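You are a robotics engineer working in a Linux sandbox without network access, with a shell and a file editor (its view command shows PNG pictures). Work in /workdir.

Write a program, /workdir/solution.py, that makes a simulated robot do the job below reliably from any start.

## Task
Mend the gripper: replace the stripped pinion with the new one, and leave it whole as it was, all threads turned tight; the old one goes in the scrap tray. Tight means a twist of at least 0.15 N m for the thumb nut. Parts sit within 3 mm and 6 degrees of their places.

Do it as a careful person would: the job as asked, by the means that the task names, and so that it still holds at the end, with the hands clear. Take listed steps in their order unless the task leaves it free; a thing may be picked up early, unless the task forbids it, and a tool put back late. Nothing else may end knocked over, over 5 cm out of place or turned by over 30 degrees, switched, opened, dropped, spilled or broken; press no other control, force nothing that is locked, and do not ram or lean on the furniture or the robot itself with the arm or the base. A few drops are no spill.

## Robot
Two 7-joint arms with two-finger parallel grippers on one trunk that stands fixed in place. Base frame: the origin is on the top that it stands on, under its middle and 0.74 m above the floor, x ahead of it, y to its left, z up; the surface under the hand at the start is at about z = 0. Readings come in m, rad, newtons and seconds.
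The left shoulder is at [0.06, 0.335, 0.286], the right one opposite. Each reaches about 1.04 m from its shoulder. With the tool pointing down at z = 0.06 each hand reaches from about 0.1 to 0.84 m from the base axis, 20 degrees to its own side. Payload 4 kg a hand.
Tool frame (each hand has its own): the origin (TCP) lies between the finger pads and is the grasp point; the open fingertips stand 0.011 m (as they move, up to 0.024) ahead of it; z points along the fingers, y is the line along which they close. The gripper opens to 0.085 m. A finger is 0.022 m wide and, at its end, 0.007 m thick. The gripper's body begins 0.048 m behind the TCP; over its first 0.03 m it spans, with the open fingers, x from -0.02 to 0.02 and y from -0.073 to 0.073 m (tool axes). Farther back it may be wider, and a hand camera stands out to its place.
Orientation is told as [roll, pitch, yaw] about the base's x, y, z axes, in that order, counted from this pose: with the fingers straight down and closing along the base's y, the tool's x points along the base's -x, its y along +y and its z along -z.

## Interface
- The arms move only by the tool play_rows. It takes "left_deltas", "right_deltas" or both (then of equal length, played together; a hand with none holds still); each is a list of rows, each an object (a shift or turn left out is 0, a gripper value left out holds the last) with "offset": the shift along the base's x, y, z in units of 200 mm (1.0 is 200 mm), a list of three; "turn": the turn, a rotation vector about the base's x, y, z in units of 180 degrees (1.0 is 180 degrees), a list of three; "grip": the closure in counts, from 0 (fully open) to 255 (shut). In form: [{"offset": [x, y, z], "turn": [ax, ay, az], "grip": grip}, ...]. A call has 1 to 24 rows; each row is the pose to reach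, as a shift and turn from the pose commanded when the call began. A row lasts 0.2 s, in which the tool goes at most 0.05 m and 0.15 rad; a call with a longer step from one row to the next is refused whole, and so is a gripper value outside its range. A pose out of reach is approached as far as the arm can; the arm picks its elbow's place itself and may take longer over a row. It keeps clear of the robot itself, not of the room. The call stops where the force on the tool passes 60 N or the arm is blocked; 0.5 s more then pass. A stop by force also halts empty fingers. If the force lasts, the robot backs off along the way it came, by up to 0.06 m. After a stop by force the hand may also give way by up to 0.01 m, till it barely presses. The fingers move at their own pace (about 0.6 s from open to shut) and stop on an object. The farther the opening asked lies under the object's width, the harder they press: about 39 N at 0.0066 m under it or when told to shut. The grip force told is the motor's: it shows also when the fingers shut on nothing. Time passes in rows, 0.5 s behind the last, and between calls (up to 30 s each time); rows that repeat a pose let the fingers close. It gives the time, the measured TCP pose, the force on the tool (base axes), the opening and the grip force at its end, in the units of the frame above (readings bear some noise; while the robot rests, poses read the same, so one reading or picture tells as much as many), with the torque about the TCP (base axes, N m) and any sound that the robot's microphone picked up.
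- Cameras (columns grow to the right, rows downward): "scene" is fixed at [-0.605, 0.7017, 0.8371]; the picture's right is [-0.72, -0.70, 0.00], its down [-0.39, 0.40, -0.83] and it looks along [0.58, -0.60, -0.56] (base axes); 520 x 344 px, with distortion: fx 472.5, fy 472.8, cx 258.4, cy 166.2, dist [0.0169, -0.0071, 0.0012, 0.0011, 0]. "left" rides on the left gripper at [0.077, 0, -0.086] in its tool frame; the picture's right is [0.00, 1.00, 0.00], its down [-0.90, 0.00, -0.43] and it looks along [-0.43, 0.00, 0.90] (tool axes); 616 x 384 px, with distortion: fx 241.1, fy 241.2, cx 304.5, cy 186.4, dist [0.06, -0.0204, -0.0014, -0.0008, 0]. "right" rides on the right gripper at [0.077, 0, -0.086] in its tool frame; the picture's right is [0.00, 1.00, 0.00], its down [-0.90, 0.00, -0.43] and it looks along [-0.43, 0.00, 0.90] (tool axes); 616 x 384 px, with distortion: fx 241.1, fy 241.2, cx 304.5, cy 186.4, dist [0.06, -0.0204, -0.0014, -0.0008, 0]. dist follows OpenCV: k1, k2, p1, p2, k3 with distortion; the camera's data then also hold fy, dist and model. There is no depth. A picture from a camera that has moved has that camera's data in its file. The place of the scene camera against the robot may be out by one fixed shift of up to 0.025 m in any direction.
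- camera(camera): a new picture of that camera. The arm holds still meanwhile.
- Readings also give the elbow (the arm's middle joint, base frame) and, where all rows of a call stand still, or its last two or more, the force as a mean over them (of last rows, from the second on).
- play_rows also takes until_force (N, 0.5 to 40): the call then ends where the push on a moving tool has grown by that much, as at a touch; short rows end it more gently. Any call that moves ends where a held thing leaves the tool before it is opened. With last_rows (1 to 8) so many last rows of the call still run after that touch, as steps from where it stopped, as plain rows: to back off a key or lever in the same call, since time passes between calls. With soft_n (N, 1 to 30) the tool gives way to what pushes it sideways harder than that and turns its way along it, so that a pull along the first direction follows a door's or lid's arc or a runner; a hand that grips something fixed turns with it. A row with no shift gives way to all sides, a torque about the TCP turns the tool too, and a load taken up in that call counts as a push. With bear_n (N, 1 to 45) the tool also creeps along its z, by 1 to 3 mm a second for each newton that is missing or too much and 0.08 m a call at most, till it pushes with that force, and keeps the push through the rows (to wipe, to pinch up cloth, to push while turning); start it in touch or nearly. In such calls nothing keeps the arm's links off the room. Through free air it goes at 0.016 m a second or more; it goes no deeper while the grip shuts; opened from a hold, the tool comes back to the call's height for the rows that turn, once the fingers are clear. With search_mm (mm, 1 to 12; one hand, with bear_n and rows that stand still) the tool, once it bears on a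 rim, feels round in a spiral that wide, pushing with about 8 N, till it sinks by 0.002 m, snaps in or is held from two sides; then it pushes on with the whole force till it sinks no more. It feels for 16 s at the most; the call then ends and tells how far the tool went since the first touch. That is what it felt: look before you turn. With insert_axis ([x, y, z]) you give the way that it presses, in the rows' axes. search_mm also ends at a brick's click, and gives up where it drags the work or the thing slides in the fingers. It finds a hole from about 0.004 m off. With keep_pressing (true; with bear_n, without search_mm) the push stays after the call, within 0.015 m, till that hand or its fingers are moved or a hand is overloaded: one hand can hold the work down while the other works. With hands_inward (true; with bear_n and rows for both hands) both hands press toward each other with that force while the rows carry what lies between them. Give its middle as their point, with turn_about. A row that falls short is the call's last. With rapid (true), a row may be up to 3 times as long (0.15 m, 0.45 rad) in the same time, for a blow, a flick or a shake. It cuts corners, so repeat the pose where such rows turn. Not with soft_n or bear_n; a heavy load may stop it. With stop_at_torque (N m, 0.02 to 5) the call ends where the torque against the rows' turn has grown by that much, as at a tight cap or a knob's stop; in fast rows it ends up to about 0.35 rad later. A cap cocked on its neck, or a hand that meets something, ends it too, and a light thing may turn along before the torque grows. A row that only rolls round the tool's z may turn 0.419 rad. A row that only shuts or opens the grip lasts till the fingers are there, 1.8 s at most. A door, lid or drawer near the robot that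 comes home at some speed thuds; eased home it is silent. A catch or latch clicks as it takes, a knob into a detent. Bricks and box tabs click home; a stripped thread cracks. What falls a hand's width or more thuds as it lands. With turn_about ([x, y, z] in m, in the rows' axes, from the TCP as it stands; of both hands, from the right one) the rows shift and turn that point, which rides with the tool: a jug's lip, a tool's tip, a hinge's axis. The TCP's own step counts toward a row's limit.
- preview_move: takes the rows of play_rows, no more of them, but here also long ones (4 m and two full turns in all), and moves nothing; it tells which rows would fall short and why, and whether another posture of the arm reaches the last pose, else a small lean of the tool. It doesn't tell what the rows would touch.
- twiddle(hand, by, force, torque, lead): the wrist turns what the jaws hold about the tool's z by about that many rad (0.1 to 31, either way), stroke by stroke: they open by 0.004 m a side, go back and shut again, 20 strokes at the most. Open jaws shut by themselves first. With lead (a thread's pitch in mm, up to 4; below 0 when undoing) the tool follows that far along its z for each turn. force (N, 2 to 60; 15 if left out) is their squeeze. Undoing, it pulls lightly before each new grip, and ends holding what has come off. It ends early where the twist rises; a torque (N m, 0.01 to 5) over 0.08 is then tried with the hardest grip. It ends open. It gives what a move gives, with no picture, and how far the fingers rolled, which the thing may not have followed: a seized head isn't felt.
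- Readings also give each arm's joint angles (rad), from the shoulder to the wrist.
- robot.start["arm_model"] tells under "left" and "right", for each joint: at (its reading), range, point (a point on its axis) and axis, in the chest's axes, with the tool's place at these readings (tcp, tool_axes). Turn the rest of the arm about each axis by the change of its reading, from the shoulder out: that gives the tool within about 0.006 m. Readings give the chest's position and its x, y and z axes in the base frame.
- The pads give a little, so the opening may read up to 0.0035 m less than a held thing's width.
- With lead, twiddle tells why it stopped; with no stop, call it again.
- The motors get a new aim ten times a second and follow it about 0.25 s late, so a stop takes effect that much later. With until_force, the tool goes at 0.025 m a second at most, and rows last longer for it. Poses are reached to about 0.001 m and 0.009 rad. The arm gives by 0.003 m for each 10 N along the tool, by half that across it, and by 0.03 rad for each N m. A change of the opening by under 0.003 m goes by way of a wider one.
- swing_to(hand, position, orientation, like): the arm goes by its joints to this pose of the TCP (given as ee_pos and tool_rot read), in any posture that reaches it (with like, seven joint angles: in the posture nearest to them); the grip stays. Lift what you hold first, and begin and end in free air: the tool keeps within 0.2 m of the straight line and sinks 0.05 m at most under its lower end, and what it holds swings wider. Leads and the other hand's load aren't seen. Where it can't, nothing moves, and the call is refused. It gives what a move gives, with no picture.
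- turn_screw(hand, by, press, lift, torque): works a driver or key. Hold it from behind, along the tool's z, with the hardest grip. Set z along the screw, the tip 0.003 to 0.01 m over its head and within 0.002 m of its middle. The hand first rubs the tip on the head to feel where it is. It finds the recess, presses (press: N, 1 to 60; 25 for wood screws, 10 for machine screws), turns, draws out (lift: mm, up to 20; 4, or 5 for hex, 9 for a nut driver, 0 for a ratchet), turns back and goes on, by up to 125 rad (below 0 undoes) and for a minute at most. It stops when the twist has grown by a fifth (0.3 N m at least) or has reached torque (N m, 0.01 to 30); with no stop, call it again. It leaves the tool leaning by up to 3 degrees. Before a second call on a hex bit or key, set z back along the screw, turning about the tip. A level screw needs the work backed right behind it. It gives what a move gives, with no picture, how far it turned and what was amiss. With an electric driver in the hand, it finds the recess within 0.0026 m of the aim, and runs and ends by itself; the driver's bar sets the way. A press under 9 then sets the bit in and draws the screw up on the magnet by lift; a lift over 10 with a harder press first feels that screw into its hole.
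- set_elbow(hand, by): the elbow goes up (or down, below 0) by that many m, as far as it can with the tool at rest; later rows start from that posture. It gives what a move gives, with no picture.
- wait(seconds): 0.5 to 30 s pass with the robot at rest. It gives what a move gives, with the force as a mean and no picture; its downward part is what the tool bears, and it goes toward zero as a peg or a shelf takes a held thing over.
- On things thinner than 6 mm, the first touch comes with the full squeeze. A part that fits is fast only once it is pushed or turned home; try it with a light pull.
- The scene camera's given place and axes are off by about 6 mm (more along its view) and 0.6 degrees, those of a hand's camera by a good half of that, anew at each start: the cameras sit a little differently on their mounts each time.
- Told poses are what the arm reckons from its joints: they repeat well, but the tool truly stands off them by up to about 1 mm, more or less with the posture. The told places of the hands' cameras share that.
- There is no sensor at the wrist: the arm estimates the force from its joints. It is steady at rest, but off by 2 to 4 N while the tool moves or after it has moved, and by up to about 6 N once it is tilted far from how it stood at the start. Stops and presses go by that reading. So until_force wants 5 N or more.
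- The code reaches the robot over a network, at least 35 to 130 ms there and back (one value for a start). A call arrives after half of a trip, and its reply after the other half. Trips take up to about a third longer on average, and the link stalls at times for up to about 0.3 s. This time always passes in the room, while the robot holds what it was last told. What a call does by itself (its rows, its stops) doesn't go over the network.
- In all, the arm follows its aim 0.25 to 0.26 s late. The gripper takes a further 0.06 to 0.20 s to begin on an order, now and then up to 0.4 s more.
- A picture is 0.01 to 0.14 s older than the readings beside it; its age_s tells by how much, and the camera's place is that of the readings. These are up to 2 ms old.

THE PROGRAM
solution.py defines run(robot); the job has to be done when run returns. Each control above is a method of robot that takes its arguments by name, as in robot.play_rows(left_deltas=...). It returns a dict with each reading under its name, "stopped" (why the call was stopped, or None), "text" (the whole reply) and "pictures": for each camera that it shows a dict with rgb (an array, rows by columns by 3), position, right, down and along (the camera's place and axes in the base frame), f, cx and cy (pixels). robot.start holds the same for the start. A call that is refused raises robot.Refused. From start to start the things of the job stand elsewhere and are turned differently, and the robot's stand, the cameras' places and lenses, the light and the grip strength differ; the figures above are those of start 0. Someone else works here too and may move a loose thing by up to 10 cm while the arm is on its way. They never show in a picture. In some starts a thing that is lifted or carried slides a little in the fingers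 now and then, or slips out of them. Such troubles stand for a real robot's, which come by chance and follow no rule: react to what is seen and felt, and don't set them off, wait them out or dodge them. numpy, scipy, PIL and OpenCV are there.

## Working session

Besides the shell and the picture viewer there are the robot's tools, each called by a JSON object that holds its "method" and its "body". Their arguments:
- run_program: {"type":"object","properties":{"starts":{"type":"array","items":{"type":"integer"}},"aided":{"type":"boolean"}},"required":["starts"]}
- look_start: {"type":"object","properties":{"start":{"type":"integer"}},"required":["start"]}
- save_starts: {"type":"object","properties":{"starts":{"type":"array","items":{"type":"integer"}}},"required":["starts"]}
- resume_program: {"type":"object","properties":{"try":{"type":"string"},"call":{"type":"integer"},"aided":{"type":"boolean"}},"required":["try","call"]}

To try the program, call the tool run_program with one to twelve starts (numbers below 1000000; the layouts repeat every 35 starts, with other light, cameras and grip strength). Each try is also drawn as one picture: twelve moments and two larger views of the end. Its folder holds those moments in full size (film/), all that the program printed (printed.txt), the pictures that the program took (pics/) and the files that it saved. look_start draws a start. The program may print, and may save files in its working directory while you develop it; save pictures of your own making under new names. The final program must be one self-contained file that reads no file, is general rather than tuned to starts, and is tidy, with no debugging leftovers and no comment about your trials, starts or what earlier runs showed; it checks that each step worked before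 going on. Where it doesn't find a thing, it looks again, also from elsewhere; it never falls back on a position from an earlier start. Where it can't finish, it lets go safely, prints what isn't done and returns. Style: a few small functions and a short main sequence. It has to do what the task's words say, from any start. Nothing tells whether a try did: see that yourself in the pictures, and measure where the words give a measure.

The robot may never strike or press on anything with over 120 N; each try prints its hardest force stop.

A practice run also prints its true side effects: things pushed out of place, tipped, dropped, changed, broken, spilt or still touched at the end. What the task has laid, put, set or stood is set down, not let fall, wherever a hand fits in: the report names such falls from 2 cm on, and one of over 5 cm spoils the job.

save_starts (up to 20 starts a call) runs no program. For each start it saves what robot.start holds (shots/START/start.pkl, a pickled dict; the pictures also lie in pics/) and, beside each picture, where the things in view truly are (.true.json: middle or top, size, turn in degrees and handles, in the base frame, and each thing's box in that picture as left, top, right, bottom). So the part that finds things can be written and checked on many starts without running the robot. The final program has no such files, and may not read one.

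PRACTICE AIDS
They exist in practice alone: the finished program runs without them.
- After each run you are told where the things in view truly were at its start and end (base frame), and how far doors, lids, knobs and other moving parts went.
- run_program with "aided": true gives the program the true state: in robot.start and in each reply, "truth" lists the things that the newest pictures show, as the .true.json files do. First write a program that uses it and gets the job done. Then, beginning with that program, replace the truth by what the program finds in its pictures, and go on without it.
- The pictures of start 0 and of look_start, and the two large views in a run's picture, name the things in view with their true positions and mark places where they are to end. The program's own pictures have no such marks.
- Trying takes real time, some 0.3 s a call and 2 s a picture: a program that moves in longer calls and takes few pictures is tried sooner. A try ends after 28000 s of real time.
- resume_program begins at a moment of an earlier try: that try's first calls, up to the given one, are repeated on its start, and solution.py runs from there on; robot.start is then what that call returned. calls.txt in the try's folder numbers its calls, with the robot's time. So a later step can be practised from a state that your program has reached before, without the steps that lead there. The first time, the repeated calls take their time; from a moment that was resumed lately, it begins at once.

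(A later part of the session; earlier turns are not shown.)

```bash
cd /workdir && md5sum solution.py final_v10.py && wc -l solution.py src/*.py && cat build.sh
```

```text
08ef52b7b419c8b0bbd3ff6b824fadfc  solution.py
08ef52b7b419c8b0bbd3ff6b824fadfc  final_v10.py
  1825 solution.py
    96 src/a_base.py
   102 src/b_shapes.py
   274 src/c_vision.py
   124 src/d_room.py
   149 src/e_kin.py
   251 src/f_arm.py
   223 src/g_plan.py
   284 src/h_bench.py
   330 src/i_job.py
    89 src/z_debug.py
  3747 total
#!/bin/bash
cd /workdir
if [ "$1" = final ]; then cat src/[a-y]_*.py | grep -v '^ *note(' > solution.py; else cat src/[a-z]_*.py > solution.py; fi
python3 -m py_compile solution.py && python3 -m pyflakes solution.py 2>/dev/null; wc -l solution.py
```

```bash
cd /workdir && cat src/g_plan.py src/i_job.py
```

```text
# ------------------------------------------------------------------ choosing hand, grip and place

CARRY = 0.06       # how high over the table a part is carried, just clear of the gripper
ANY_TURN = np.arange(12) * np.pi / 6
TILTS = (0.0, 0.25, -0.25, 0.5, -0.5, 0.75, 1.0)
LEANS = (-0.75, 1.0)      # how far the hand can tilt over the table
PLAY = 0.004       # the gap between each finger and a part that is taken from a tight spot

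# A way to hold a thing: the tool's pose in the thing's frame, and its tilt.
Hold = namedtuple("Hold", "thing tool tilt")
# A place for a thing, with the turns about the upright that are as good.
Site = namedtuple("Site", "pose turns")
# Who moves a thing, held how, from which pose to which.
Plan = namedtuple("Plan", "cost hand hold source goal")


def hold_of(thing, yaw=0.0, tilt=0.0):
    corner = -np.clip(tilt / 0.5, -1, 1) * 0.007
    tool = pointing_down(Z * (thing.grip.tips + (0.0105 - abs(corner)) * abs(np.sin(tilt))), yaw, tilt)
    deeper = 0.008 * max(abs(tilt) - 1, 0)
    return Hold(thing, tool.shifted(-tool.R @ (corner, 0, fingertip(thing.grip.width) - deeper)), tilt)


def site_of(thing, pose):
    """Where a part lies, with the turns that change nothing about it."""
    return Site(pose, [0.0] if thing is COVER else ANY_TURN)


def seat_of(room, thing):
    turns = {COVER.name: [0.0]}.get(thing.name, ANY_TURN if thing in NUTS else ANY_TURN[[0, 6]])
    return Site(room.places[GRIPPER.name] @ upright(thing.seat), turns)


def pinch(room, hold, tool):
    """How near the open fingers come to whatever lies round the part."""
    reach, tip = hold.thing.grip.opening / 2 + 0.004, fingertip(hold.thing.grip.opening)
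    points = tool.at(corners_of((-0.007, 0.007), (-reach, reach), [tip]))
    return np.exp(min(-(room.clutter_gaps(points, hold.thing.name).min() - 0.004) / 0.002, 2))


def qualms(room, hand, tool):
    """What it costs that the hand has failed to get near this pose before."""
    near = np.repeat([0.12, 0.4], 3)
    return 2 * sum(side == hand and length(tool.step_to(other) / near) < 1 for side, other in room.refused)


def ease(room, site, options):
    """For each hand and hold: the least strain at the site, and the thing's pose that goes with it."""
    def cost(hand, hold, pose):
        tool = pose @ hold.tool
        cramped = pinch(room, hold, tool) if pose.p[2] < 0.002 else 0
        return strain(room, hand, tool, backed(tool, 0.09)) + 0.4 * abs(hold.tilt) + qualms(room, hand, tool) + cramped

    poses = [site.pose.turned(turn * Z) for turn in site.turns]
    return [min(((cost(hand, hold, pose), pose) for pose in poses), key=cost_of) for hand, hold in options]


def reach_strain(room, hand, place):
    return min(strain(room, hand, facing_out(hand, place).turned(turn * Z)) for turn in (0, -1.2, 1.2))


def detour(room, hand, start, end):
    """What it costs if a part cannot be carried low and straight between two places."""
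    way = np.linspace(start, end, 9)[1:-1] * (1, 1, 0) + (CARRY + 0.03) * Z
    return 0.7 * any(reach_strain(room, hand, place) > 2 * EASY for place in way)


def plans(room, thing, source, goals, tilts=TILTS, hands=tuple(SIDES)):
    """For each goal, the best way to move the thing there from its source."""
    options = [(hand, hold_of(thing, yaw, tilt)) for hand in hands for tilt in tilts
               for yaw in ((0, np.pi) if thing is COVER else (0,))]
    starts = sorted(zip(ease(room, source, options), options), key=lambda pair: pair[0][0])[:6]
    starts, options = zip(*starts)

    def best(goal):
        extra = {hand: detour(room, hand, source.pose.p, goal.pose.p) for hand in hands}
        return min((Plan(max(start[0], end[0]) + 0.2 * (start[0] + end[0]) + extra[hand], hand, hold, start[1], end[1])
                    for (hand, hold), start, end in zip(options, starts, ease(room, goal, options))), key=cost_of)
    return [best(goal) for goal in goals]


def resting_places(room, thing, hand, most=5):
    """Free places near the gripper at which that hand works easily, the best first."""
    gripper = room.places[GRIPPER.name]
    places, space = GROUND[::4, ::4].reshape(-1, 3), room.room_at(thing.name)[::4, ::4].ravel() - thing.radius
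    cost = np.exp(-np.maximum(space - 0.01, -0.04) / 0.011) + 5 * length(places - gripper.p)
    near = np.argsort(cost)[:200]
    places, cost = places[near], cost[near]
    cost += [max(reach_strain(room, hand, place + height * Z) for height in (0.04, 0.14)) for place in places]
    cost += azimuth(hand, places.T) < azimuth(hand, MAST)
    found = []
    for place in places[np.argsort(cost)[:np.sum(cost < cost.min() + 2)]]:
        if len(found) < most and all(length(place - site.pose.p) > 0.05 for site in found):
            found.append(Site(upright(place, gripper.yaw), ANY_TURN))
    return found


def best_plan(options, source):
    """The plan of least strain, where a short way counts too."""
    return min(options, key=lambda plan: plan.cost + 2 * length(plan.goal.p - source.p))


def look_pose(gripper, turn):
    """From here the hand's camera sees the whole gripper, and the fingers close across its cover."""
    tool = gripper @ pointing_down(0.115 * Z, turn)
    return tool.shifted(-0.033 * tool.R[:, 0])


def stance(room, hand):
    """The strain of working on the gripper with this hand, and from which of its two ends."""
    gripper = room.places[GRIPPER.name]
    return min((strain(room, hand, look_pose(gripper, turn), gripper @ pointing_down(0.055 * Z, turn))
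                + max(sweep(room, hand, gripper.at(nut.seat) + 0.028 * Z)[0] for nut in NUTS), turn)
               for turn in (0.0, np.pi))


def sweep(room, hand, place):
    """The easiest sweep of the wrist at this place: its cost, the yaw of its middle and its width."""
    yaws = np.arange(24) * np.pi / 12
    tools = [pointing_down(place, yaw) for yaw in yaws]
    each = np.array([strain(room, hand, tool) + 3 * max(abs(twist(hand, tool)) - 2.1, 0) for tool in tools])
    options = []
    for half, extra in (6, 0.0), (4, 0.3), (3, 0.6):
        worst = np.max([np.roll(each, k) for k in range(-half, half + 1)], axis=0)
        options.append((worst.min() + extra, yaws[worst.argmin()], half * 0.5))
    return min(options)


def rest_pose(room, hand, joints):
    """Where an idle arm waits: out to its side, as far as the room allows."""
    def cost(direction):
        there, posture = best_posture(room, hand, outward(hand, direction, 0.28))
        return there + joint_way(room, hand, joints, posture)[0] + 0.5 * abs(direction - np.pi / 2)
    return outward(hand, min(np.arange(-1.2, 2.5, 0.2), key=cost), 0.28)


def viewpoints(room, place):
    """Ways to carry a hand's camera round a place in the air: their cost, the hand and three poses."""
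    for hand in SIDES:
        for shift in corners_of(*[(0, -0.07, 0.07)] * 2, [0]):
            cost, middle, width = sweep(room, hand, place + shift)
            tools = [pointing_down(place + shift, middle + share * width) for share in (-0.5, 0, 0.5)]
            yield cost + qualms(room, hand, tools[0]) + 6 * length(shift), hand, tools


def snag(room, thing, tool):
    """How far the fingers, coming down round a part, would cut into a margin about what lies near."""
    inner = thing.grip.width / 2 + PLAY
    points = tool.at(corners_of((-0.011, 0, 0.011), (-inner - 0.008, -inner, inner, inner + 0.008),
                                fingertip(2 * inner) - np.arange(0.003, 0.05, 0.009)))
    return max(0.004 - np.minimum(room.clutter_gaps(points, thing.name), points[:, 2] + 0.002).min(), 0)


def any_holds(thing):
    """Holds from all round a part: anywhere along the cover, and from below by a knurl or by teeth."""
    wheel = thing if thing in (COVER, *NUTS) else thing._replace(grip=BY_THE_TEETH)
    overturned = Pose(2 * (wheel.grip.tips + 0.003) * Z, TOOL_DOWN)
    for yaw in ANY_TURN[::6 if thing is COVER else 1]:
        for tilt in np.linspace(-1.5, 1.5, 13):
            tool = hold_of(thing, yaw, tilt).tool
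            if thing is COVER:
                yield from (Hold(thing, tool.shifted(along * X), tilt) for along in (-0.04, -0.028, 0, 0.028, 0.04))
            else:
                yield Hold(thing, tool, tilt)
                yield Hold(wheel, overturned @ hold_of(wheel, yaw, tilt).tool, wrapped(tilt + np.pi))


def righted(hold):
    """The hold as seen from the table, with the part as upright as the hand can lean, and room for doubt under it."""
    lean = np.clip(hold.tilt, *LEANS)
    turn = spin((lean - hold.tilt) * hold.tool.R[:, 1])
    points = np.vstack(hold.thing.solid) @ turn.T
    rest = Pose(-np.r_[points.mean(0)[:2], points[:, 2].min() - 0.01], turn)
    return Hold(hold.thing, rest @ hold.tool, lean)


def rescue_plan(room, thing, pose):
    """The hand, its pose and the hold by which to take a part that lies askew, to set it down more upright."""
    def cost(option):
        hand, tool, hold = option
        remains = abs(hold.tilt - np.clip(hold.tilt, *LEANS))
        return (strain(room, hand, tool, backed(tool, 0.03).shifted(0.05 * Z)) + qualms(room, hand, tool) + remains
                + 400 * snag(room, hold.thing, tool) + 0.4 * (np.pi - tool.tilt) + 8 * length(hold.tool.p[:2]))

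    if thing is not COVER:
        pose = Pose(pose.p, spin(np.arctan2(pose.R[1, 2], pose.R[0, 2]) * Z) @ spin(pose.tilt * Y))
    options = [(hand, pose @ hold.tool, hold) for hold in any_holds(thing) for hand in SIDES
               if (pose @ hold.tool).tilt > 2]
    return min(options, key=cost, default=None)


def stuck(room, pose, plan):
    """Whether the cover leans or lies so that the fingers have no room at its sides."""
    lowest = pose.at(np.vstack(COVER.solid))[:, 2].min()
    return not plan or lowest < 0.008 and snag(room, COVER, plan[1]) > 0.005


def push_plan(room, pose):
    """The hand, its pose behind the cover, and the shift that pushes the cover clear or tips it flat."""
    def options():
        for turn in ANY_TURN[::3]:
            way = spin(turn * Z) @ unit(pose.R[:, 0] * (1, 1, 0))
            height = fingertip(0) + (0.03 if abs(way @ pose.R[:, 2]) > 0.85 else 0.003)
            behind = middle + (np.min((points - middle) @ way) - 0.016) * way + height * Z
            for side in -1, 1:
                tool = pointing_down(behind, np.arctan2(side * way[0], -side * way[1]))
                yield from ((hand, tool, far * way) for hand in SIDES for far in (0.045, 0.07, 0.095, 0.12))

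    def cost(option):
        hand, tool, shift = option
        path = np.linspace(0, 1, 12)[:, None, None] * shift
        gaps = room.clutter_gaps(points + path * (1 - 0.01 / length(shift)), COVER.name).min(1)
        fingers = room.clutter_gaps(tool.at(fingertip(0) * Z) + path, COVER.name).min()
        shortfalls = (0.015 - gaps[-1]) / 3, min(gaps[0], 0) - gaps.min() - 0.002, 0.012 - fingers
        on_table = room.free[length(GROUND - middle - shift) < 0.04].mean()
        return (strain(room, hand, tool, tool.shifted(shift)) + qualms(room, hand, tool) + 5 * length(shift)
                + 600 * np.maximum(shortfalls, 0).sum() - 3 * on_table - abs(unit(shift) @ pose.R[:, 2]))

    points = pose.at(np.vstack(COVER.solid))
    middle = points.mean(0) * (1, 1, 0)
    return min(options(), key=cost)


# ------------------------------------------------------------------ the thumb nuts

PITCH, TURNS = 0.001, 6
THREAD = PITCH * TURNS
NUT_OPENING = 0.036
TIGHT = 0.15       # the least twist of a tight nut, in N m


def over_stud(bench, nut, way):
    """The tool's pose on the seated nut at the start of a long stroke that way round, and the stroke's angle."""
    place = bench.places[GRIPPER.name].at(nut.seat) + hold_of(nut).tool.p
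    _, middle, width = sweep(bench.room, bench.fitter, place)
    return pointing_down(place, middle + way * width / 2), width


def across_cover(room, hand, nut):
    """The tool's pose on the seated nut for short strokes; across the cover the fingers pass the pinion's hub."""
    def cost(yaw):
        tools = [seat @ hold_of(nut, yaw + turn).tool for turn in (-0.6, 0, 0.6)]
        wound = max(abs(twist(hand, tool)) for tool in tools)
        return strain(room, hand, *tools) + 4 * max(wound - 2.5, 0) + 0.1 * wound + 1.5 * np.sin(yaw) ** 2

    seat = seat_of(room, nut).pose
    return seat @ hold_of(nut, min(np.arange(24) * np.pi / 12, key=cost)).tool


def confirm(bench, view, thing, pose):
    """Make sure that the picture shows the part where it belongs."""
    if top_shows(view, thing, pose) < 0.4:
        bench.fitted.discard(thing.name)
        bench.room.astray[thing.name] = pose.grounded()
        raise Setback(f"the {thing.name} is not where it should be")


def straddle(bench, nut):
    """Put the open fingers round a nut on its stud."""
    arm = bench.inspect()
    confirm(bench, arm.view, nut, seat_of(bench.room, nut).pose.shifted(0.002 * Z))
    tool = across_cover(bench.room, arm.hand, nut)
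    arm.open(NUT_OPENING)
    bench.hover(arm, tool, 0.03)
    if arm.feel(tool) > 0.003:
        raise Setback(f"something is in the way of the {nut.name}")
    return arm, tool


def screwed(tool, angle):
    """A pose carried along the thread by a clockwise turn."""
    return tool.turned(-angle * Z).shifted(-PITCH * angle / (2 * np.pi) * Z)


def wrench(arm, nut, tool, angle, **limit):
    """A slow, hard stroke about a pose. Gives the reason of its stop, if any.

    The hand bears down so that the gripper stays put, as hard as the strength of its grip can spare.
    """
    arm.roll_to(tool.turned(angle / 2 * Z))
    arm.shut_on(nut)
    push = np.clip(0.8 * (arm.reading("grip_force") - 24), 1, 14)
    stop = arm.play([screwed(arm.pose, turn) for turn in np.r_[0, 0, np.linspace(0, angle, 21)]], bear_n=push, **limit)
    arm.open(NUT_OPENING)
    arm.move(arm.pose.shifted(0.01 * Z))
    return stop


def stroke(arm, nut, tool, angle):
    """A light stroke from a pose."""
    arm.roll_to(tool)
    arm.shut_on(nut)
    arm.move(*[screwed(arm.pose, turn) for turn in np.linspace(0, angle, 25)[1:]])
    arm.open(NUT_OPENING)


def run_thread(bench, arm, nut, goal):
    """Spin a loose nut in long strokes until it stands `goal` turns over its seat.

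    The first stroke is a quarter turn, so that the next grip centres the nut on the wrist's axis.
    """
    whole = 2 * np.pi * (bench.raised[nut.name] - goal)
    tool, width = over_stud(bench, nut, np.sign(whole))
    ends = np.linspace(np.sign(whole) * np.pi / 2, whole, int(abs(whole) / width) + 2)
    for angle in np.diff(ends, prepend=0):
        stroke(arm, nut, tool.shifted(PITCH * min(bench.raised[nut.name], TURNS) * Z), angle)
        bench.raised[nut.name] -= angle / (2 * np.pi)


def loosen(bench, nut):
    """Break the nut loose, and see by a light stroke that it turns without the gripper."""
    arm, tool = straddle(bench, nut)
    was = bench.places[GRIPPER.name]
    wrench(arm, nut, tool, -1.1)
    stroke(arm, nut, tool, -0.5)
    bench.withdraw(arm)
    bench.inspect()
    turn = wrapped(bench.places[GRIPPER.name].yaw - was.yaw)
    if turn > 0.35:
        arm, tool = straddle(bench, nut)
        stroke(arm, nut, tool.turned(turn / 2 * Z), turn)
        raise Setback(f"the {nut.name} is still tight")
    bench.raised[nut.name] = 0.25


def hangs_from(view, gripper, nut):
    """Whether the picture fits the gripper hanging from the lifted nut better than standing on the table."""
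    _, flat = fit([view], GRIPPER.rough, gripper, on_table(0.008, 0.25))
    pose, share = fit([view], GRIPPER.rough, gripper.shifted(0.006 * Z), (0.008, 0.008, 0.012, 0.15, 0.15, 0.25))
    note(None, f"stays {(pose.at(nut.seat)[2] - nut.seat[2]) * 1000:.1f} {share:.2f} {flat:.2f}")
    return share > flat + 0.1 and pose.at(nut.seat)[2] > nut.seat[2] + 0.006


def unscrew(bench, nut):
    if nut.name not in bench.fitted:
        return
    if not bench.raised[nut.name]:
        loosen(bench, nut)
    arm, across = straddle(bench, nut)
    run_thread(bench, arm, nut, max(TURNS + 0.65, bench.raised[nut.name] + 1))
    arm.roll_to(across.shifted(THREAD * Z))
    arm.grasp(hold_of(nut))
    arm.move(across.shifted((THREAD + 0.012) * Z), pace=0.004)
    if hangs_from(arm.look(), bench.places[GRIPPER.name], nut):
        arm.move(across.shifted(THREAD * Z), pace=0.004)
        arm.open(NUT_OPENING)
        raise Setback(f"the {nut.name} does not come off")
    bench.lift(arm)
    bench.put_aside(arm)


def check_in_hand(view, hold):
    """Make sure that the picture shows the held part as the fingers took it."""
    thing, pose = hold.thing, view.tool @ hold.tool.inverse()
    view.open[:] = 1
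    seen, _ = fit([view], thing.fine[-1:] if thing.period else thing.fine, pose, on_table(0.005, 0))
    if thing.period:
        seen, _ = fit([view], thing.fine, seen, on_table(0, thing.period / 2))
    note(None, f"in hand {((seen.p - pose.p) @ view.tool.R * 1000).round(1)} {seen.yaw - pose.yaw:.2f}")
    if length(seen.p - pose.p) > 0.0022 or abs(wrapped(seen.yaw - pose.yaw)) > 0.08:
        raise Setback(f"the {thing.name} has slid in the fingers")


def screw_on(bench, nut):
    """Put the nut on its stud and spin it nearly home."""
    arm, _ = bring(bench, nut)
    tool, _ = over_stud(bench, nut, 1)
    bench.hover(arm, tool, CARRY - nut.seat[2])
    check_in_hand(arm.view, arm.held)
    if arm.feel(tool.shifted((THREAD - 0.003) * Z), force=5) > 0.006:
        raise Setback(f"the {nut.name} does not go on its stud")
    arm.held = None
    bench.fitted.add(nut.name)
    bench.raised[nut.name] = TURNS
    run_thread(bench, arm, nut, 0.2)
    bench.withdraw(arm)


def tighten(bench, nut):
    """Turn the nut hard until its resistance has stopped three strokes.

    The later strokes ask for less twist, though still more than is tight, since a weak grip slides round the nut.
    """
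    if nut.name not in bench.fitted:
        screw_on(bench, nut)
    arm, tool = straddle(bench, nut)
    stops = 0
    for torque in 5 * [2 * TIGHT] + 11 * [1.4 * TIGHT]:
        stops += "torque" in wrench(arm, nut, tool, 1.1, stop_at_torque=torque)
        if stops == 3:
            return bench.withdraw(arm)
    raise Setback(f"the {nut.name} does not get tight")


# ------------------------------------------------------------------ the cover and the pinions

def lift_out(bench, thing, opening):
    arm = bench.inspect()
    hold = hold_of(thing, bench.end)
    tool = seat_of(bench.room, thing).pose @ hold.tool
    arm.open(opening)
    bench.hover(arm, tool, 0.04)
    bench.pick(arm, hold, tool)
    return arm


def remove_cover(bench):
    if COVER.name in bench.fitted:
        bench.put_aside(lift_out(bench, COVER, 0.052))


def tray_site(room):
    return Site(upright(room.places[TRAY.name].p + TRAY_FLOOR * Z), ANY_TURN)


def take_old_pinion(bench):
    """Get the old pinion into a hand that reaches the tray, by way of the table if need be."""
    room, tray = bench.room, tray_site(bench.room)
    if OLD_PINION.name in bench.fitted:
        arm = lift_out(bench, OLD_PINION, 0.028)
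        direct = ease(room, tray, [(arm.hand, arm.held)])[0][0] + detour(room, arm.hand, arm.pose.p, tray.pose.p)
        if direct < EASY:
            return arm
        onward = {plans(room, OLD_PINION, site, [tray])[0].cost: site
                  for site in resting_places(room, OLD_PINION, arm.hand, 8)}
        if direct < min(onward):
            return arm
        bench.put_aside(arm, [site for cost, site in onward.items() if cost < min(onward) + 0.3])
    return bench.fetch(OLD_PINION, [tray])[0]


def scrap_pinion(bench):
    arm = take_old_pinion(bench)
    for _ in range(4):
        pose = ease(bench.room, tray_site(bench.room), [(arm.hand, arm.held)])[0][1]
        bench.use(arm.hand).travel((pose @ arm.held.tool).shifted(CARRY * Z))
        if bench.sight(arm, TRAY) < 0.02:
            pose = upright(tray_site(bench.room).pose.p, pose.yaw)
            bench.set_down(arm, pose)
            return confirm(bench, arm.look(), OLD_PINION, pose)
    raise Setback("the tray could not be made out")


def bring(bench, thing):
    """Take a part in the working hand, by way of a place in its reach if need be."""
    bench.inspect()
    room, limits = bench.room, dict(tilts=[0.0], hands=[bench.fitter])
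    for _ in range(2):
        source = site_of(thing, bench.places[thing.name])
        direct = plans(room, thing, source, [seat_of(room, thing)], **limits)[0].cost
        if direct > 1.4 * EASY:
            stages = resting_places(room, thing, bench.fitter)
            if min(plans(room, thing, source, stages), key=cost_of).cost < direct - 0.3:
                bench.set_down(*bench.fetch(thing, stages))
    return bench.fetch(thing, [seat_of(room, thing)], **limits)


def wriggles(arm, thing):
    """Ever stronger ways to coax a part into its seat, each after it was felt not to have gone in."""
    yield
    yield arm.play([arm.pose] * 4, bear_n=8)
    for angle in (0.1, 0.2) if thing is NEW_PINION else ():
        yield arm.play([arm.pose.turned(angle * k * Z) for k in (0.5, 1, 0.5, 0, -0.5, -1, -0.5, 0)], bear_n=6)
    yield arm.play([arm.pose] * 3, bear_n=8, search_mm=3)


def insert(bench, thing, opening, slack):
    """Fit a part, which counts as in once it is less than `slack` short of its seat."""
    if thing.name in bench.fitted:
        return
    arm, seat = bring(bench, thing)
    tool = seat @ arm.held.tool
    bench.hover(arm, tool, CARRY - thing.seat[2])
    if thing is NEW_PINION:
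        check_in_hand(arm.view, arm.held)
    arm.move(tool.shifted(0.022 * Z))
    for _ in wriggles(arm, thing):
        short = arm.feel(arm.pose.shifted((tool.p[2] - 0.008 - arm.pose.p[2]) * Z)) - 0.008
        note(None, f"short {short * 1000:.1f}")
        if short < slack:
            arm.move(arm.pose.shifted(0.0008 * Z))
            bench.fitted.add(thing.name)
            return bench.let_go(arm, opening)
    raise Setback(f"the {thing.name} does not go in")


def square_up(bench):
    """Turn the gripper back if the work has turned it, by an end of the cover: at its neck a finger could jam."""
    arm = bench.inspect()
    place = bench.places[GRIPPER.name]
    turn = wrapped(bench.first_yaw - place.yaw)
    if abs(turn) > 0.4:
        hold = hold_of(COVER, bench.end).tool.shifted(np.add(COVER.seat, 0.032 * spin(bench.end * Z) @ X))
        arm.open(COVER.grip.opening)
        bench.hover(arm, place @ hold, 0.04)
        arm.feel(place @ hold)
        arm.shut_on(COVER)
        bench.places[GRIPPER.name] = place.turned(turn * Z)
        arm.move(place.turned(turn * Z) @ hold, turn_pace=0.05)
        bench.let_go(arm, COVER.grip.opening)


def finish(bench):
    arm = bench.inspect()
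    arm.move(arm.perch(arm.pose))


# ------------------------------------------------------------------ the job

STEPS = [("look over the table", Bench.survey),
         *[(f"take off the {nut.name}", unscrew, nut) for nut in NUTS],
         ("take off the cover", remove_cover),
         ("put the old pinion in the scrap tray", scrap_pinion),
         ("fit the new pinion", insert, NEW_PINION, 0.028, 0.003),
         ("put the cover back", insert, COVER, 0.052, 0.007),
         *[(f"screw the {nut.name} tight", tighten, nut) for nut in NUTS],
         ("leave the gripper facing as it did", square_up),
         ("look at the work", finish)]


def attempt(bench, step, *arguments, tries=5):
    """Do a step, and after a setback tidy up and begin it again. Tells whether it was done."""
    for count in range(tries):
        try:
            if count:
                bench.tidy()
            step(bench, *arguments)
            return True
        except Setback as setback:
            print("Setback:", setback)
            note(bench, f"SETBACK {setback}")
    return False


def give_up(bench):
    """Let go safely: put a held part aside, or failing that lower it until it rests."""
    bench.room.astray.clear()
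    attempt(bench, Bench.tidy, tries=2)
    for arm in bench.arms.values():
        with suppress(Setback):
            if arm.held and any(arm.feel(arm.pose.shifted(-0.1 * Z)) > 0.003 for _ in range(4)):
                bench.let_go(arm, arm.opening + 0.012)


def run(robot):
    bench = Bench(robot)
    for index, (name, step, *arguments) in enumerate(STEPS):
        note(bench, name)
        if not attempt(bench, step, *arguments):
            give_up(bench)
            print("Not done:", "; ".join(name for name, *_ in STEPS[index:]))
            return
    print("The gripper is mended.")
```

```bash
cd /workdir && cat src/e_kin.py src/f_arm.py
```

```text
# ------------------------------------------------------------------ the arms' postures

SIDES = {"left": 1.0, "right": -1.0}
SHOULDER, UPPER_ARM, FOREARM, HAND = np.array([0.06, 0.335, 0.286]), 0.4208, 0.3143, 0.3095
MAST = np.zeros(3)
JOINT_LIMITS = np.array([3.05, 2.19, 3.05, 2.53, 3.05, 2.04, 3.05])
SWIVELS = np.linspace(-1.35, 1.35, 19)
HALF_TURN = np.diag([-1.0, -1.0, 1.0])
# Balls (x, y, z, radius) in the tool's frame that cover the hand; the first is the fingers' end.
HAND_BALLS = np.array([(0, 0, 0.012, 0.026), (0, 0.042, -0.05, 0.028), (0, -0.042, -0.05, 0.028),
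                       (0.077, 0, -0.095, 0.028), (0.055, 0, -0.165, 0.03), (-0.045, 0, -0.085, 0.025),
                       *[(0, 0, -z, 0.046) for z in (0.1, 0.15, 0.2, 0.255, 0.31)]])
RADII = np.r_[HAND_BALLS[:, 3], np.full(13, 0.046)]


def zyz_angles(turns, flip_beyond):
    first, last = np.arctan2(turns[:, 1, 2], turns[:, 0, 2]), np.arctan2(turns[:, 2, 1], -turns[:, 2, 0])
    angles = np.c_[first, np.arccos(np.clip(turns[:, 2, 2], -1, 1)), last]
    flip = np.any(np.abs(angles) > flip_beyond, axis=1, keepdims=True)
    return np.where(flip, wrapped(angles * (1, -1, 1) + (np.pi, 0, np.pi)), angles)


def postures(hand, tool):
    """Joint angles that reach the pose, one row for each swivel of the elbow; None if out of reach."""
    mirror = np.array([1, SIDES[hand], 1])
    axes = tool.R * np.outer(mirror, mirror)
    reach = tool.p * mirror - HAND * axes[:, 2] - SHOULDER
    span = length(reach)
    if not 0.15 < span < UPPER_ARM + FOREARM - 0.002:
        return None
    ahead = reach / span
    out = unit(np.cross(Z, ahead))
    bend = np.outer(np.cos(SWIVELS), np.cross(ahead, out)) + np.outer(np.sin(SWIVELS), out)
    along = (UPPER_ARM ** 2 - FOREARM ** 2 + span ** 2) / (2 * span)
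    elbow = along * ahead + np.sqrt(UPPER_ARM ** 2 - along ** 2) * bend
    upper, fore, hinge = unit(elbow), unit(reach - elbow), np.cross(bend, ahead)
    shoulder = zyz_angles(np.stack([np.cross(hinge, upper), hinge, upper], 2), (9, 9, np.pi / 2))
    wrist = zyz_angles(np.stack([np.cross(hinge, fore), hinge, fore], 1) @ axes @ HALF_TURN, (2.2, 9, 9))
    return np.c_[shoulder * (-1, 1, 1), np.arccos(np.sum(upper * fore, 1)), wrist]


def links(joints):
    """The left arm's upper arm, forearm and tool axes, for each row of joint angles."""
    upper = Rotation.from_euler("ZYZ", joints[:, :3] * (-1, 1, 1)).as_matrix()
    fore = upper @ spin(joints[:, 3:4] * Y)
    tool = fore @ Rotation.from_euler("ZYZ", joints[:, 4:]).as_matrix() @ HALF_TURN
    return UPPER_ARM * upper[:, None, :, 2], FOREARM * fore[:, None, :, 2], tool


def tool_at(hand, joints):
    mirror = np.array([1, SIDES[hand], 1])
    upper, fore, axes = map(np.squeeze, links(joints[None]))
    return Pose((SHOULDER + upper + fore + HAND * axes[:, 2]) * mirror, axes * np.outer(mirror, mirror))


def balls(hand, joints):
    """The middles of the balls that cover hand and arm, for each row of joint angles."""
    upper, fore, tool = links(joints)
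    points = np.hstack([upper + fore + (HAND_BALLS[:, :3] + HAND * Z) @ tool.transpose(0, 2, 1),
                        upper + fore * np.linspace(0, 0.85, 7)[:, None], upper * np.linspace(0.4, 0.9, 6)[:, None]])
    return (SHOULDER + points) * (1, SIDES[hand], 1)


def strains(room, hand, joints):
    """How near each posture is to obstacles and joint limits: each that is met adds one."""
    points = balls(hand, joints)
    other_arm = column_gap(points, SHOULDER[0], -SIDES[hand] * SHOULDER[1], 0.05, 0.76)
    gaps = [(gap - RADII).min(1) / 0.016 for gap in (*room.gaps(points), other_arm)]
    gaps += [(gap - RADII)[:, 1:].min(1) / 0.008 for gap in room.low_gaps(points)]
    slack = np.c_[JOINT_LIMITS - np.abs(joints), joints[:, 3] - 0.1] / 0.11
    return np.exp(-np.maximum(np.c_[np.transpose(gaps), slack], -6)).sum(1)


def best_posture(room, hand, tool):
    """The least strain with which the hand reaches the pose, and the joint angles for it."""
    joints = postures(hand, tool)
    if joints is None:
        return 999.0, None
    cost = strains(room, hand, joints) + 0.1 * SWIVELS ** 2 + 0.025 * joints[:, 6] ** 2
    return cost.min(), joints[cost.argmin()]


def strain(room, hand, *tools):
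    return max(best_posture(room, hand, tool)[0] for tool in tools)


def between(start, end, pace, turn_pace):
    """Poses in even steps from just after start to end."""
    step = start.step_to(end)
    count = int(np.ceil(max(length(step[:3]) / pace, length(step[3:]) / turn_pace, 1)))
    return [start.nudged(step * k / count) for k in range(1, count + 1)]


def path_strain(room, hand, corners, limit=999.0):
    worst = 0.0
    for start, end in zip(corners, corners[1:]):
        for tool in between(start, end, 0.04, 0.35):
            worst = max(worst, strain(room, hand, tool))
            if worst > limit:
                return worst
    return worst


def pointing_down(p, yaw, tilt=0.0):
    """The tool's pose at p; a tilt raises the camera's side of the hand."""
    return Pose(np.array(p, float), spin(yaw * Z) @ spin(tilt * Y) @ TOOL_DOWN)


def heading(tool):
    return np.arctan2(-tool.R[0, 1], tool.R[1, 1])


def facing_out(hand, p, tilt=0.0):
    """The pose at p, pointing down, at which the wrist is in the middle of its range."""
    away = p - SHOULDER * (1, SIDES[hand], 1)
    return pointing_down(p, np.arctan2(away[1], away[0]) + np.pi, tilt)


def twist(hand, tool):
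    """How far the wrist is wound from the middle of its range."""
    return wrapped(heading(tool) - heading(facing_out(hand, tool.p)))


def azimuth(hand, p):
    """In which direction a place lies from the shoulder: 0 is ahead, and the arm's own side is positive."""
    return np.arctan2(SIDES[hand] * p[1] - SHOULDER[1], p[0] - SHOULDER[0])


def outward(hand, direction, radius):
    """A high pose in that direction from the shoulder."""
    place = SHOULDER * (1, 1, 0) + radius * spin(direction * Z) @ X + 0.42 * Z
    return facing_out(hand, place * (1, SIDES[hand], 1))


def legs(corners, longest):
    """Postures in steps that turn no joint but the last by more than `longest`."""
    return np.vstack([np.linspace(start, end, int(np.abs(end - start)[:6].max() / longest) + 2)[1:]
                      for start, end in zip(corners, corners[1:])])


def joint_way(room, hand, start, end):
    """The cost of a swing and the postures on its way; the arm tucks itself in where it has to."""
    first, last = (best_posture(room, hand, outward(hand, azimuth(hand, tool_at(hand, joints).p), 0.15))[1]
                   for joints in (start, end))
    ways = [start, end], [start, first, end], [start, last, end], [start, first, last, end]
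    cost, way = min(((strains(room, hand, legs(way, 0.1)).max() + 0.08 * len(way), way) for way in ways), key=cost_of)
    return cost, legs(way, 1.2)


# ------------------------------------------------------------------ moving an arm

HIGH = 0.37        # the TCP's height for swings, over everything on the table
EASY = 0.9         # a strain up to which a pose needs no second thought
HOPELESS = 10      # a strain from which a pose is not even tried


def backed(tool, by):
    return tool.shifted(-by * tool.R[:, 2])


def corners_of(x, y, z):
    return np.array([(a, b, c) for a in x for b in y for c in z])


class Arm:
    """One arm with its gripper and camera."""

    def __init__(self, robot, hand, room):
        self.robot, self.hand, self.room, self.reply = robot, hand, room, robot.start
        self.pose = self.measured()
        self.held, self.trail = None, []
        self.mounts, self.lens, self.view = [], None, None

    def reading(self, name):
        return self.reply[f"{self.hand}_{name}"]

    def measured(self):
        turn = Rotation.from_euler("xyz", self.reading("tool_rot")).as_matrix()
        return Pose(np.array(self.reading("ee_pos")), turn @ TOOL_DOWN)

    @property
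    def opening(self):
        return self.reading("gripper_width")

    @property
    def joints(self):
        return np.array(self.reading("joint angles"))

    @property
    def wound(self):
        """The wrist's twist, which may be over half a turn."""
        joint = -SIDES[self.hand] * self.joints[6]
        return joint + wrapped(twist(self.hand, self.pose) - joint)

    def call(self, control, aim=None, **arguments):
        """Run a control and keep track of the commanded pose. Gives the reason of a stop, if any."""
        try:
            self.reply = getattr(self.robot, control)(**arguments)
        except self.robot.Refused as refusal:
            raise Unreachable(f"{control} was refused: {refusal}")
        stop = self.reply["stopped"] or next((key for key in self.reply if "out of reach" in key), "")
        self.pose = self.measured()
        if aim and not stop and length(aim.p - self.pose.p) < 0.002:
            self.pose = aim.towards(self.pose, 0.25)
        return stop

    def rows(self, tools):
        steps = [self.pose.step_to(tool) for tool in tools]
        return [{"offset": list(step[:3] / 0.2), "turn": list(step[3:] / np.pi)} for step in steps]

    def play(self, tools, closure=None, **options):
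        rows = [row if closure is None else dict(row, grip=closure) for row in self.rows(tools)]
        stop = self.call("play_rows", tools[-1], **{f"{self.hand}_deltas": rows}, **options)
        self.check_hold()
        return stop

    def check_hold(self):
        if self.held and self.opening < self.held.thing.grip.width - 0.005:
            hold, self.held = self.held, None
            self.room.astray[hold.thing.name] = (self.pose @ hold.tool.inverse()).grounded()
            raise Setback(f"the {hold.thing.name} slipped out of the fingers")

    def move(self, *corners, pace=0.04, turn_pace=0.13, slack=0.0):
        """Go by these poses; the arm's reach may leave it `slack` short of the last."""
        tools = [tool for start, end in zip((self.pose, *corners), corners)
                 for tool in between(start, end, pace, turn_pace)]
        for first in range(0, len(tools), 24):
            stop = self.play(tools[first:first + 24])
            if stop and not ("out of reach" in stop and length(self.pose.p - tools[-1].p) < slack):
                raise Setback(f"the {self.hand} arm was stopped: {stop}")

    def feel(self, goal, force=6):
        """Go to the goal slowly, or until the tool meets something. Gives the distance left."""
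        way = unit(goal.p - self.pose.p)
        self.play(between(self.pose, goal, 0.005, 0.1)[:24], until_force=force)
        return (goal.p - self.pose.p) @ way

    def roll_to(self, tool):
        """Spin the wrist on the spot to the heading of a pose nearby, and go there.

        It turns slowly enough for the last joint alone; a faster turn would swing the elbow down.
        """
        angle = twist(self.hand, tool) - self.wound
        self.move(*[self.pose.turned(share * angle * Z) for share in (1 / 3, 2 / 3, 1)], turn_pace=0.2)
        self.move(tool)

    def open(self, width):
        self.held = None
        self.play([self.pose], closure=int(np.clip(round(255 * (1 - width / 0.085)), 0, 255)))

    def shuts_on(self, thing):
        self.play([self.pose], closure=255)
        return abs(self.opening - thing.grip.width) < 0.003

    def shut_on(self, thing):
        if not self.shuts_on(thing):
            raise Setback(f"the fingers missed the {thing.name}")

    def grasp(self, hold):
        self.shut_on(hold.thing)
        self.held = hold

    def reaches(self, corners):
        reply = self.robot.preview_move(**{f"{self.hand}_deltas": self.rows(corners)})
        return not any("would fall short" in key for key in reply)

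    def routes(self, goal):
        """Ways to the goal that do not wind the wrist past its end, the short ones first."""
        ends = np.array([(*tool.p, np.arcsin(tool.R[2, 0]), twist(self.hand, tool)) for tool in (self.pose, goal)])
        ends[0, 4] = self.wound
        if np.ptp(ends[:, 4]) < 2.2:
            yield [goal]
        ends[:, 2] = ends[:, 2].max()
        shifts = corners_of(*[(0, -0.06, 0.06, -0.13, 0.13)] * 2, (0, 0.06, 0.14))
        for shift in sorted(shifts, key=lambda shift: length(shift * (1, 1, 3))):
            for share in 1.0, 0.3:
                yield [facing_out(self.hand, via[:3] + shift, via[3]).turned(share * via[4] * Z)
                       for via in np.linspace(*ends, 4)[1:3]] + [goal]

    def go_low(self, goal):
        """Go to a pose without rising much, if there is such a way. Tells whether there was."""
        limit = max(EASY, strain(self.room, self.hand, self.pose, goal) + 0.3)
        clear = (route for route in self.routes(goal)
                 if path_strain(self.room, self.hand, [self.pose, *route], limit) <= limit)
        route = next(filter(self.reaches, islice(clear, 6)), None)
        if route:
            self.trail = [*route[::-1], self.pose]
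            self.move(*route, pace=0.03 if self.held else 0.04)
        return bool(route)

    def retreat(self):
        """Go back by the way the arm came, if it can. Tells whether it did."""
        trail, self.trail = self.trail, []
        if trail and self.reaches(trail):
            self.move(*trail)
            return True
        return False

    def duck_out(self):
        """Retreat if there is no room overhead. Tells whether it did."""
        above = self.pose.shifted((HIGH - self.pose.p[2]) * Z)
        return path_strain(self.room, self.hand, [self.pose, above]) > EASY and self.retreat()

    def travel(self, goal):
        """Go to a pose clear of the table: low and direct if that leaves the wrist unflipped, else over the top."""
        if strain(self.room, self.hand, goal) > HOPELESS:
            self.room.refused.append((self.hand, goal))
            raise Unreachable(f"the {self.hand} arm has no room at {goal.p.round(2)}")
        arrived = self.pose.p[2] < HIGH - 0.03 and (self.go_low(goal) or self.duck_out() and self.go_low(goal))
        if arrived and abs(self.joints[4]) < 2.4:
            return
        self.room.refused.append((self.hand, goal))
        self.swing(self.perch(goal), best_posture(self.room, self.hand, goal)[1])
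        if not self.reaches([goal]):
            raise Unreachable(f"the {self.hand} arm cannot reach {goal.p.round(2)}")
        self.room.refused.pop()
        self.move(goal)

    def perch(self, tool):
        """A high pose with a clear straight way to this one."""
        best, least = None, np.inf
        for shift in corners_of(*[(0, -0.08, 0.08, -0.17, 0.17)] * 2, [max(0, HIGH - tool.p[2])]):
            for high in (tool.shifted(shift), pointing_down(tool.p + shift, heading(tool))):
                extra = 2 * length(shift[:2])
                cost = extra + strain(self.room, self.hand, high)
                cost += path_strain(self.room, self.hand, [tool, high], least - cost)
                if cost < least:
                    best, least = high, cost
        return best

    def swing(self, goal, near=None):
        """Go to a high pose: from here, else from where the arm came, else from higher up."""
        self.duck_out()
        for _ in range(3):
            with suppress(Unreachable):
                return self.rise_and_swing(goal, near)
            if not self.retreat() and self.pose.p[2] < HIGH + 0.1:
                self.move(self.pose.shifted(0.06 * Z), slack=0.07)
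        self.rise_and_swing(goal, near)

    def rise_and_swing(self, goal, near):
        """Rise, then swing to a high pose, in an easy posture that is not far from `near`."""
        if self.pose.p[2] < HIGH - 0.01:
            self.move(self.perch(self.pose), slack=0.05)
        joints = postures(self.hand, goal)
        if joints is None:
            raise Unreachable(f"the {self.hand} arm cannot reach {goal.p.round(2)}")
        bias = SWIVELS ** 2 if near is None else np.sum((joints - near)[:, [0, 2]] ** 2, axis=1)
        end = joints[np.argmin(strains(self.room, self.hand, joints) + 0.2 * bias)]
        for via in joint_way(self.room, self.hand, self.joints, end)[1][:-1]:
            self.swing_to(tool_at(self.hand, via), via)
        self.swing_to(goal, end)

    def swing_to(self, goal, like):
        angles = Rotation.from_matrix(goal.R @ TOOL_DOWN).as_euler("xyz")
        stop = self.call("swing_to", goal, hand=self.hand, position=list(goal.p), orientation=list(angles),
                         like=list(like))
        self.trail = []
        self.check_hold()
        if stop:
            raise Setback(f"the {self.hand} arm was stopped: {stop}")

    def look(self):
        self.view = view = View(self.robot.camera(camera=self.hand)["pictures"][self.hand])
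        self.mounts.append(self.measured().inverse() @ view.told)
        view.open[350:] = 0
        self.correct(view)
        return view

    def correct(self, view):
        """Put the camera where the fingers show it to be, and leave the hand out of the picture."""
        if self.lens is None:
            return
        first = self.mounts[0]
        mount = first.nudged(np.mean([first.step_to(mount) for mount in self.mounts], axis=0))
        view.tool = view.told @ mount.inverse()
        view.camera = view.tool @ self.lens
        half, tip = self.opening / 2, fingertip(self.opening)
        for side in (-1, 1):
            pad = corners_of((-0.013, 0.011), side * (half + np.array([-0.001, 0.01])), (tip + 0.002, tip - 0.04))
            links = corners_of((-0.02, 0.02), side * (half + np.array([0, 0.035])), (tip - 0.04, -0.065))
            view.hide(view.tool.at(pad))
            view.hide(view.tool.at(np.vstack([links, [(0.005, side * (half + 0.013), tip)]])))
        if self.held:
            x, y, z = np.array(self.held.thing.grip.size) + 0.002
            view.hide((view.tool @ self.held.tool.inverse()).at(corners_of((-x, x), (-y, y), (-0.002, z))))

    def calibrate(self, views):
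        """Find where the camera sits on the hand from pictures of its open fingers."""
        blend = copy.copy(views[0])
        blend.rgb, blend.camera = np.mean([view.rgb for view in views], axis=0), self.mounts[0]
        blend.open = np.ones_like(blend.open)
        outline = [("dark", pads(self.opening))]
        seen, _ = fit([blend], outline, upright((0, 0, 0)), (0.009, 0.009, 0.012, 0, 0, 0), (3, 1.5))
        seen, share = fit([blend], outline, seen, (0.001, 0.001, 0.001, 0, 0, 0.015), (1.4, 0.8))
        self.lens = seen.inverse() @ self.mounts[0] if share > 0.4 else self.mounts[0]
        for view in views:
            self.correct(view)
```

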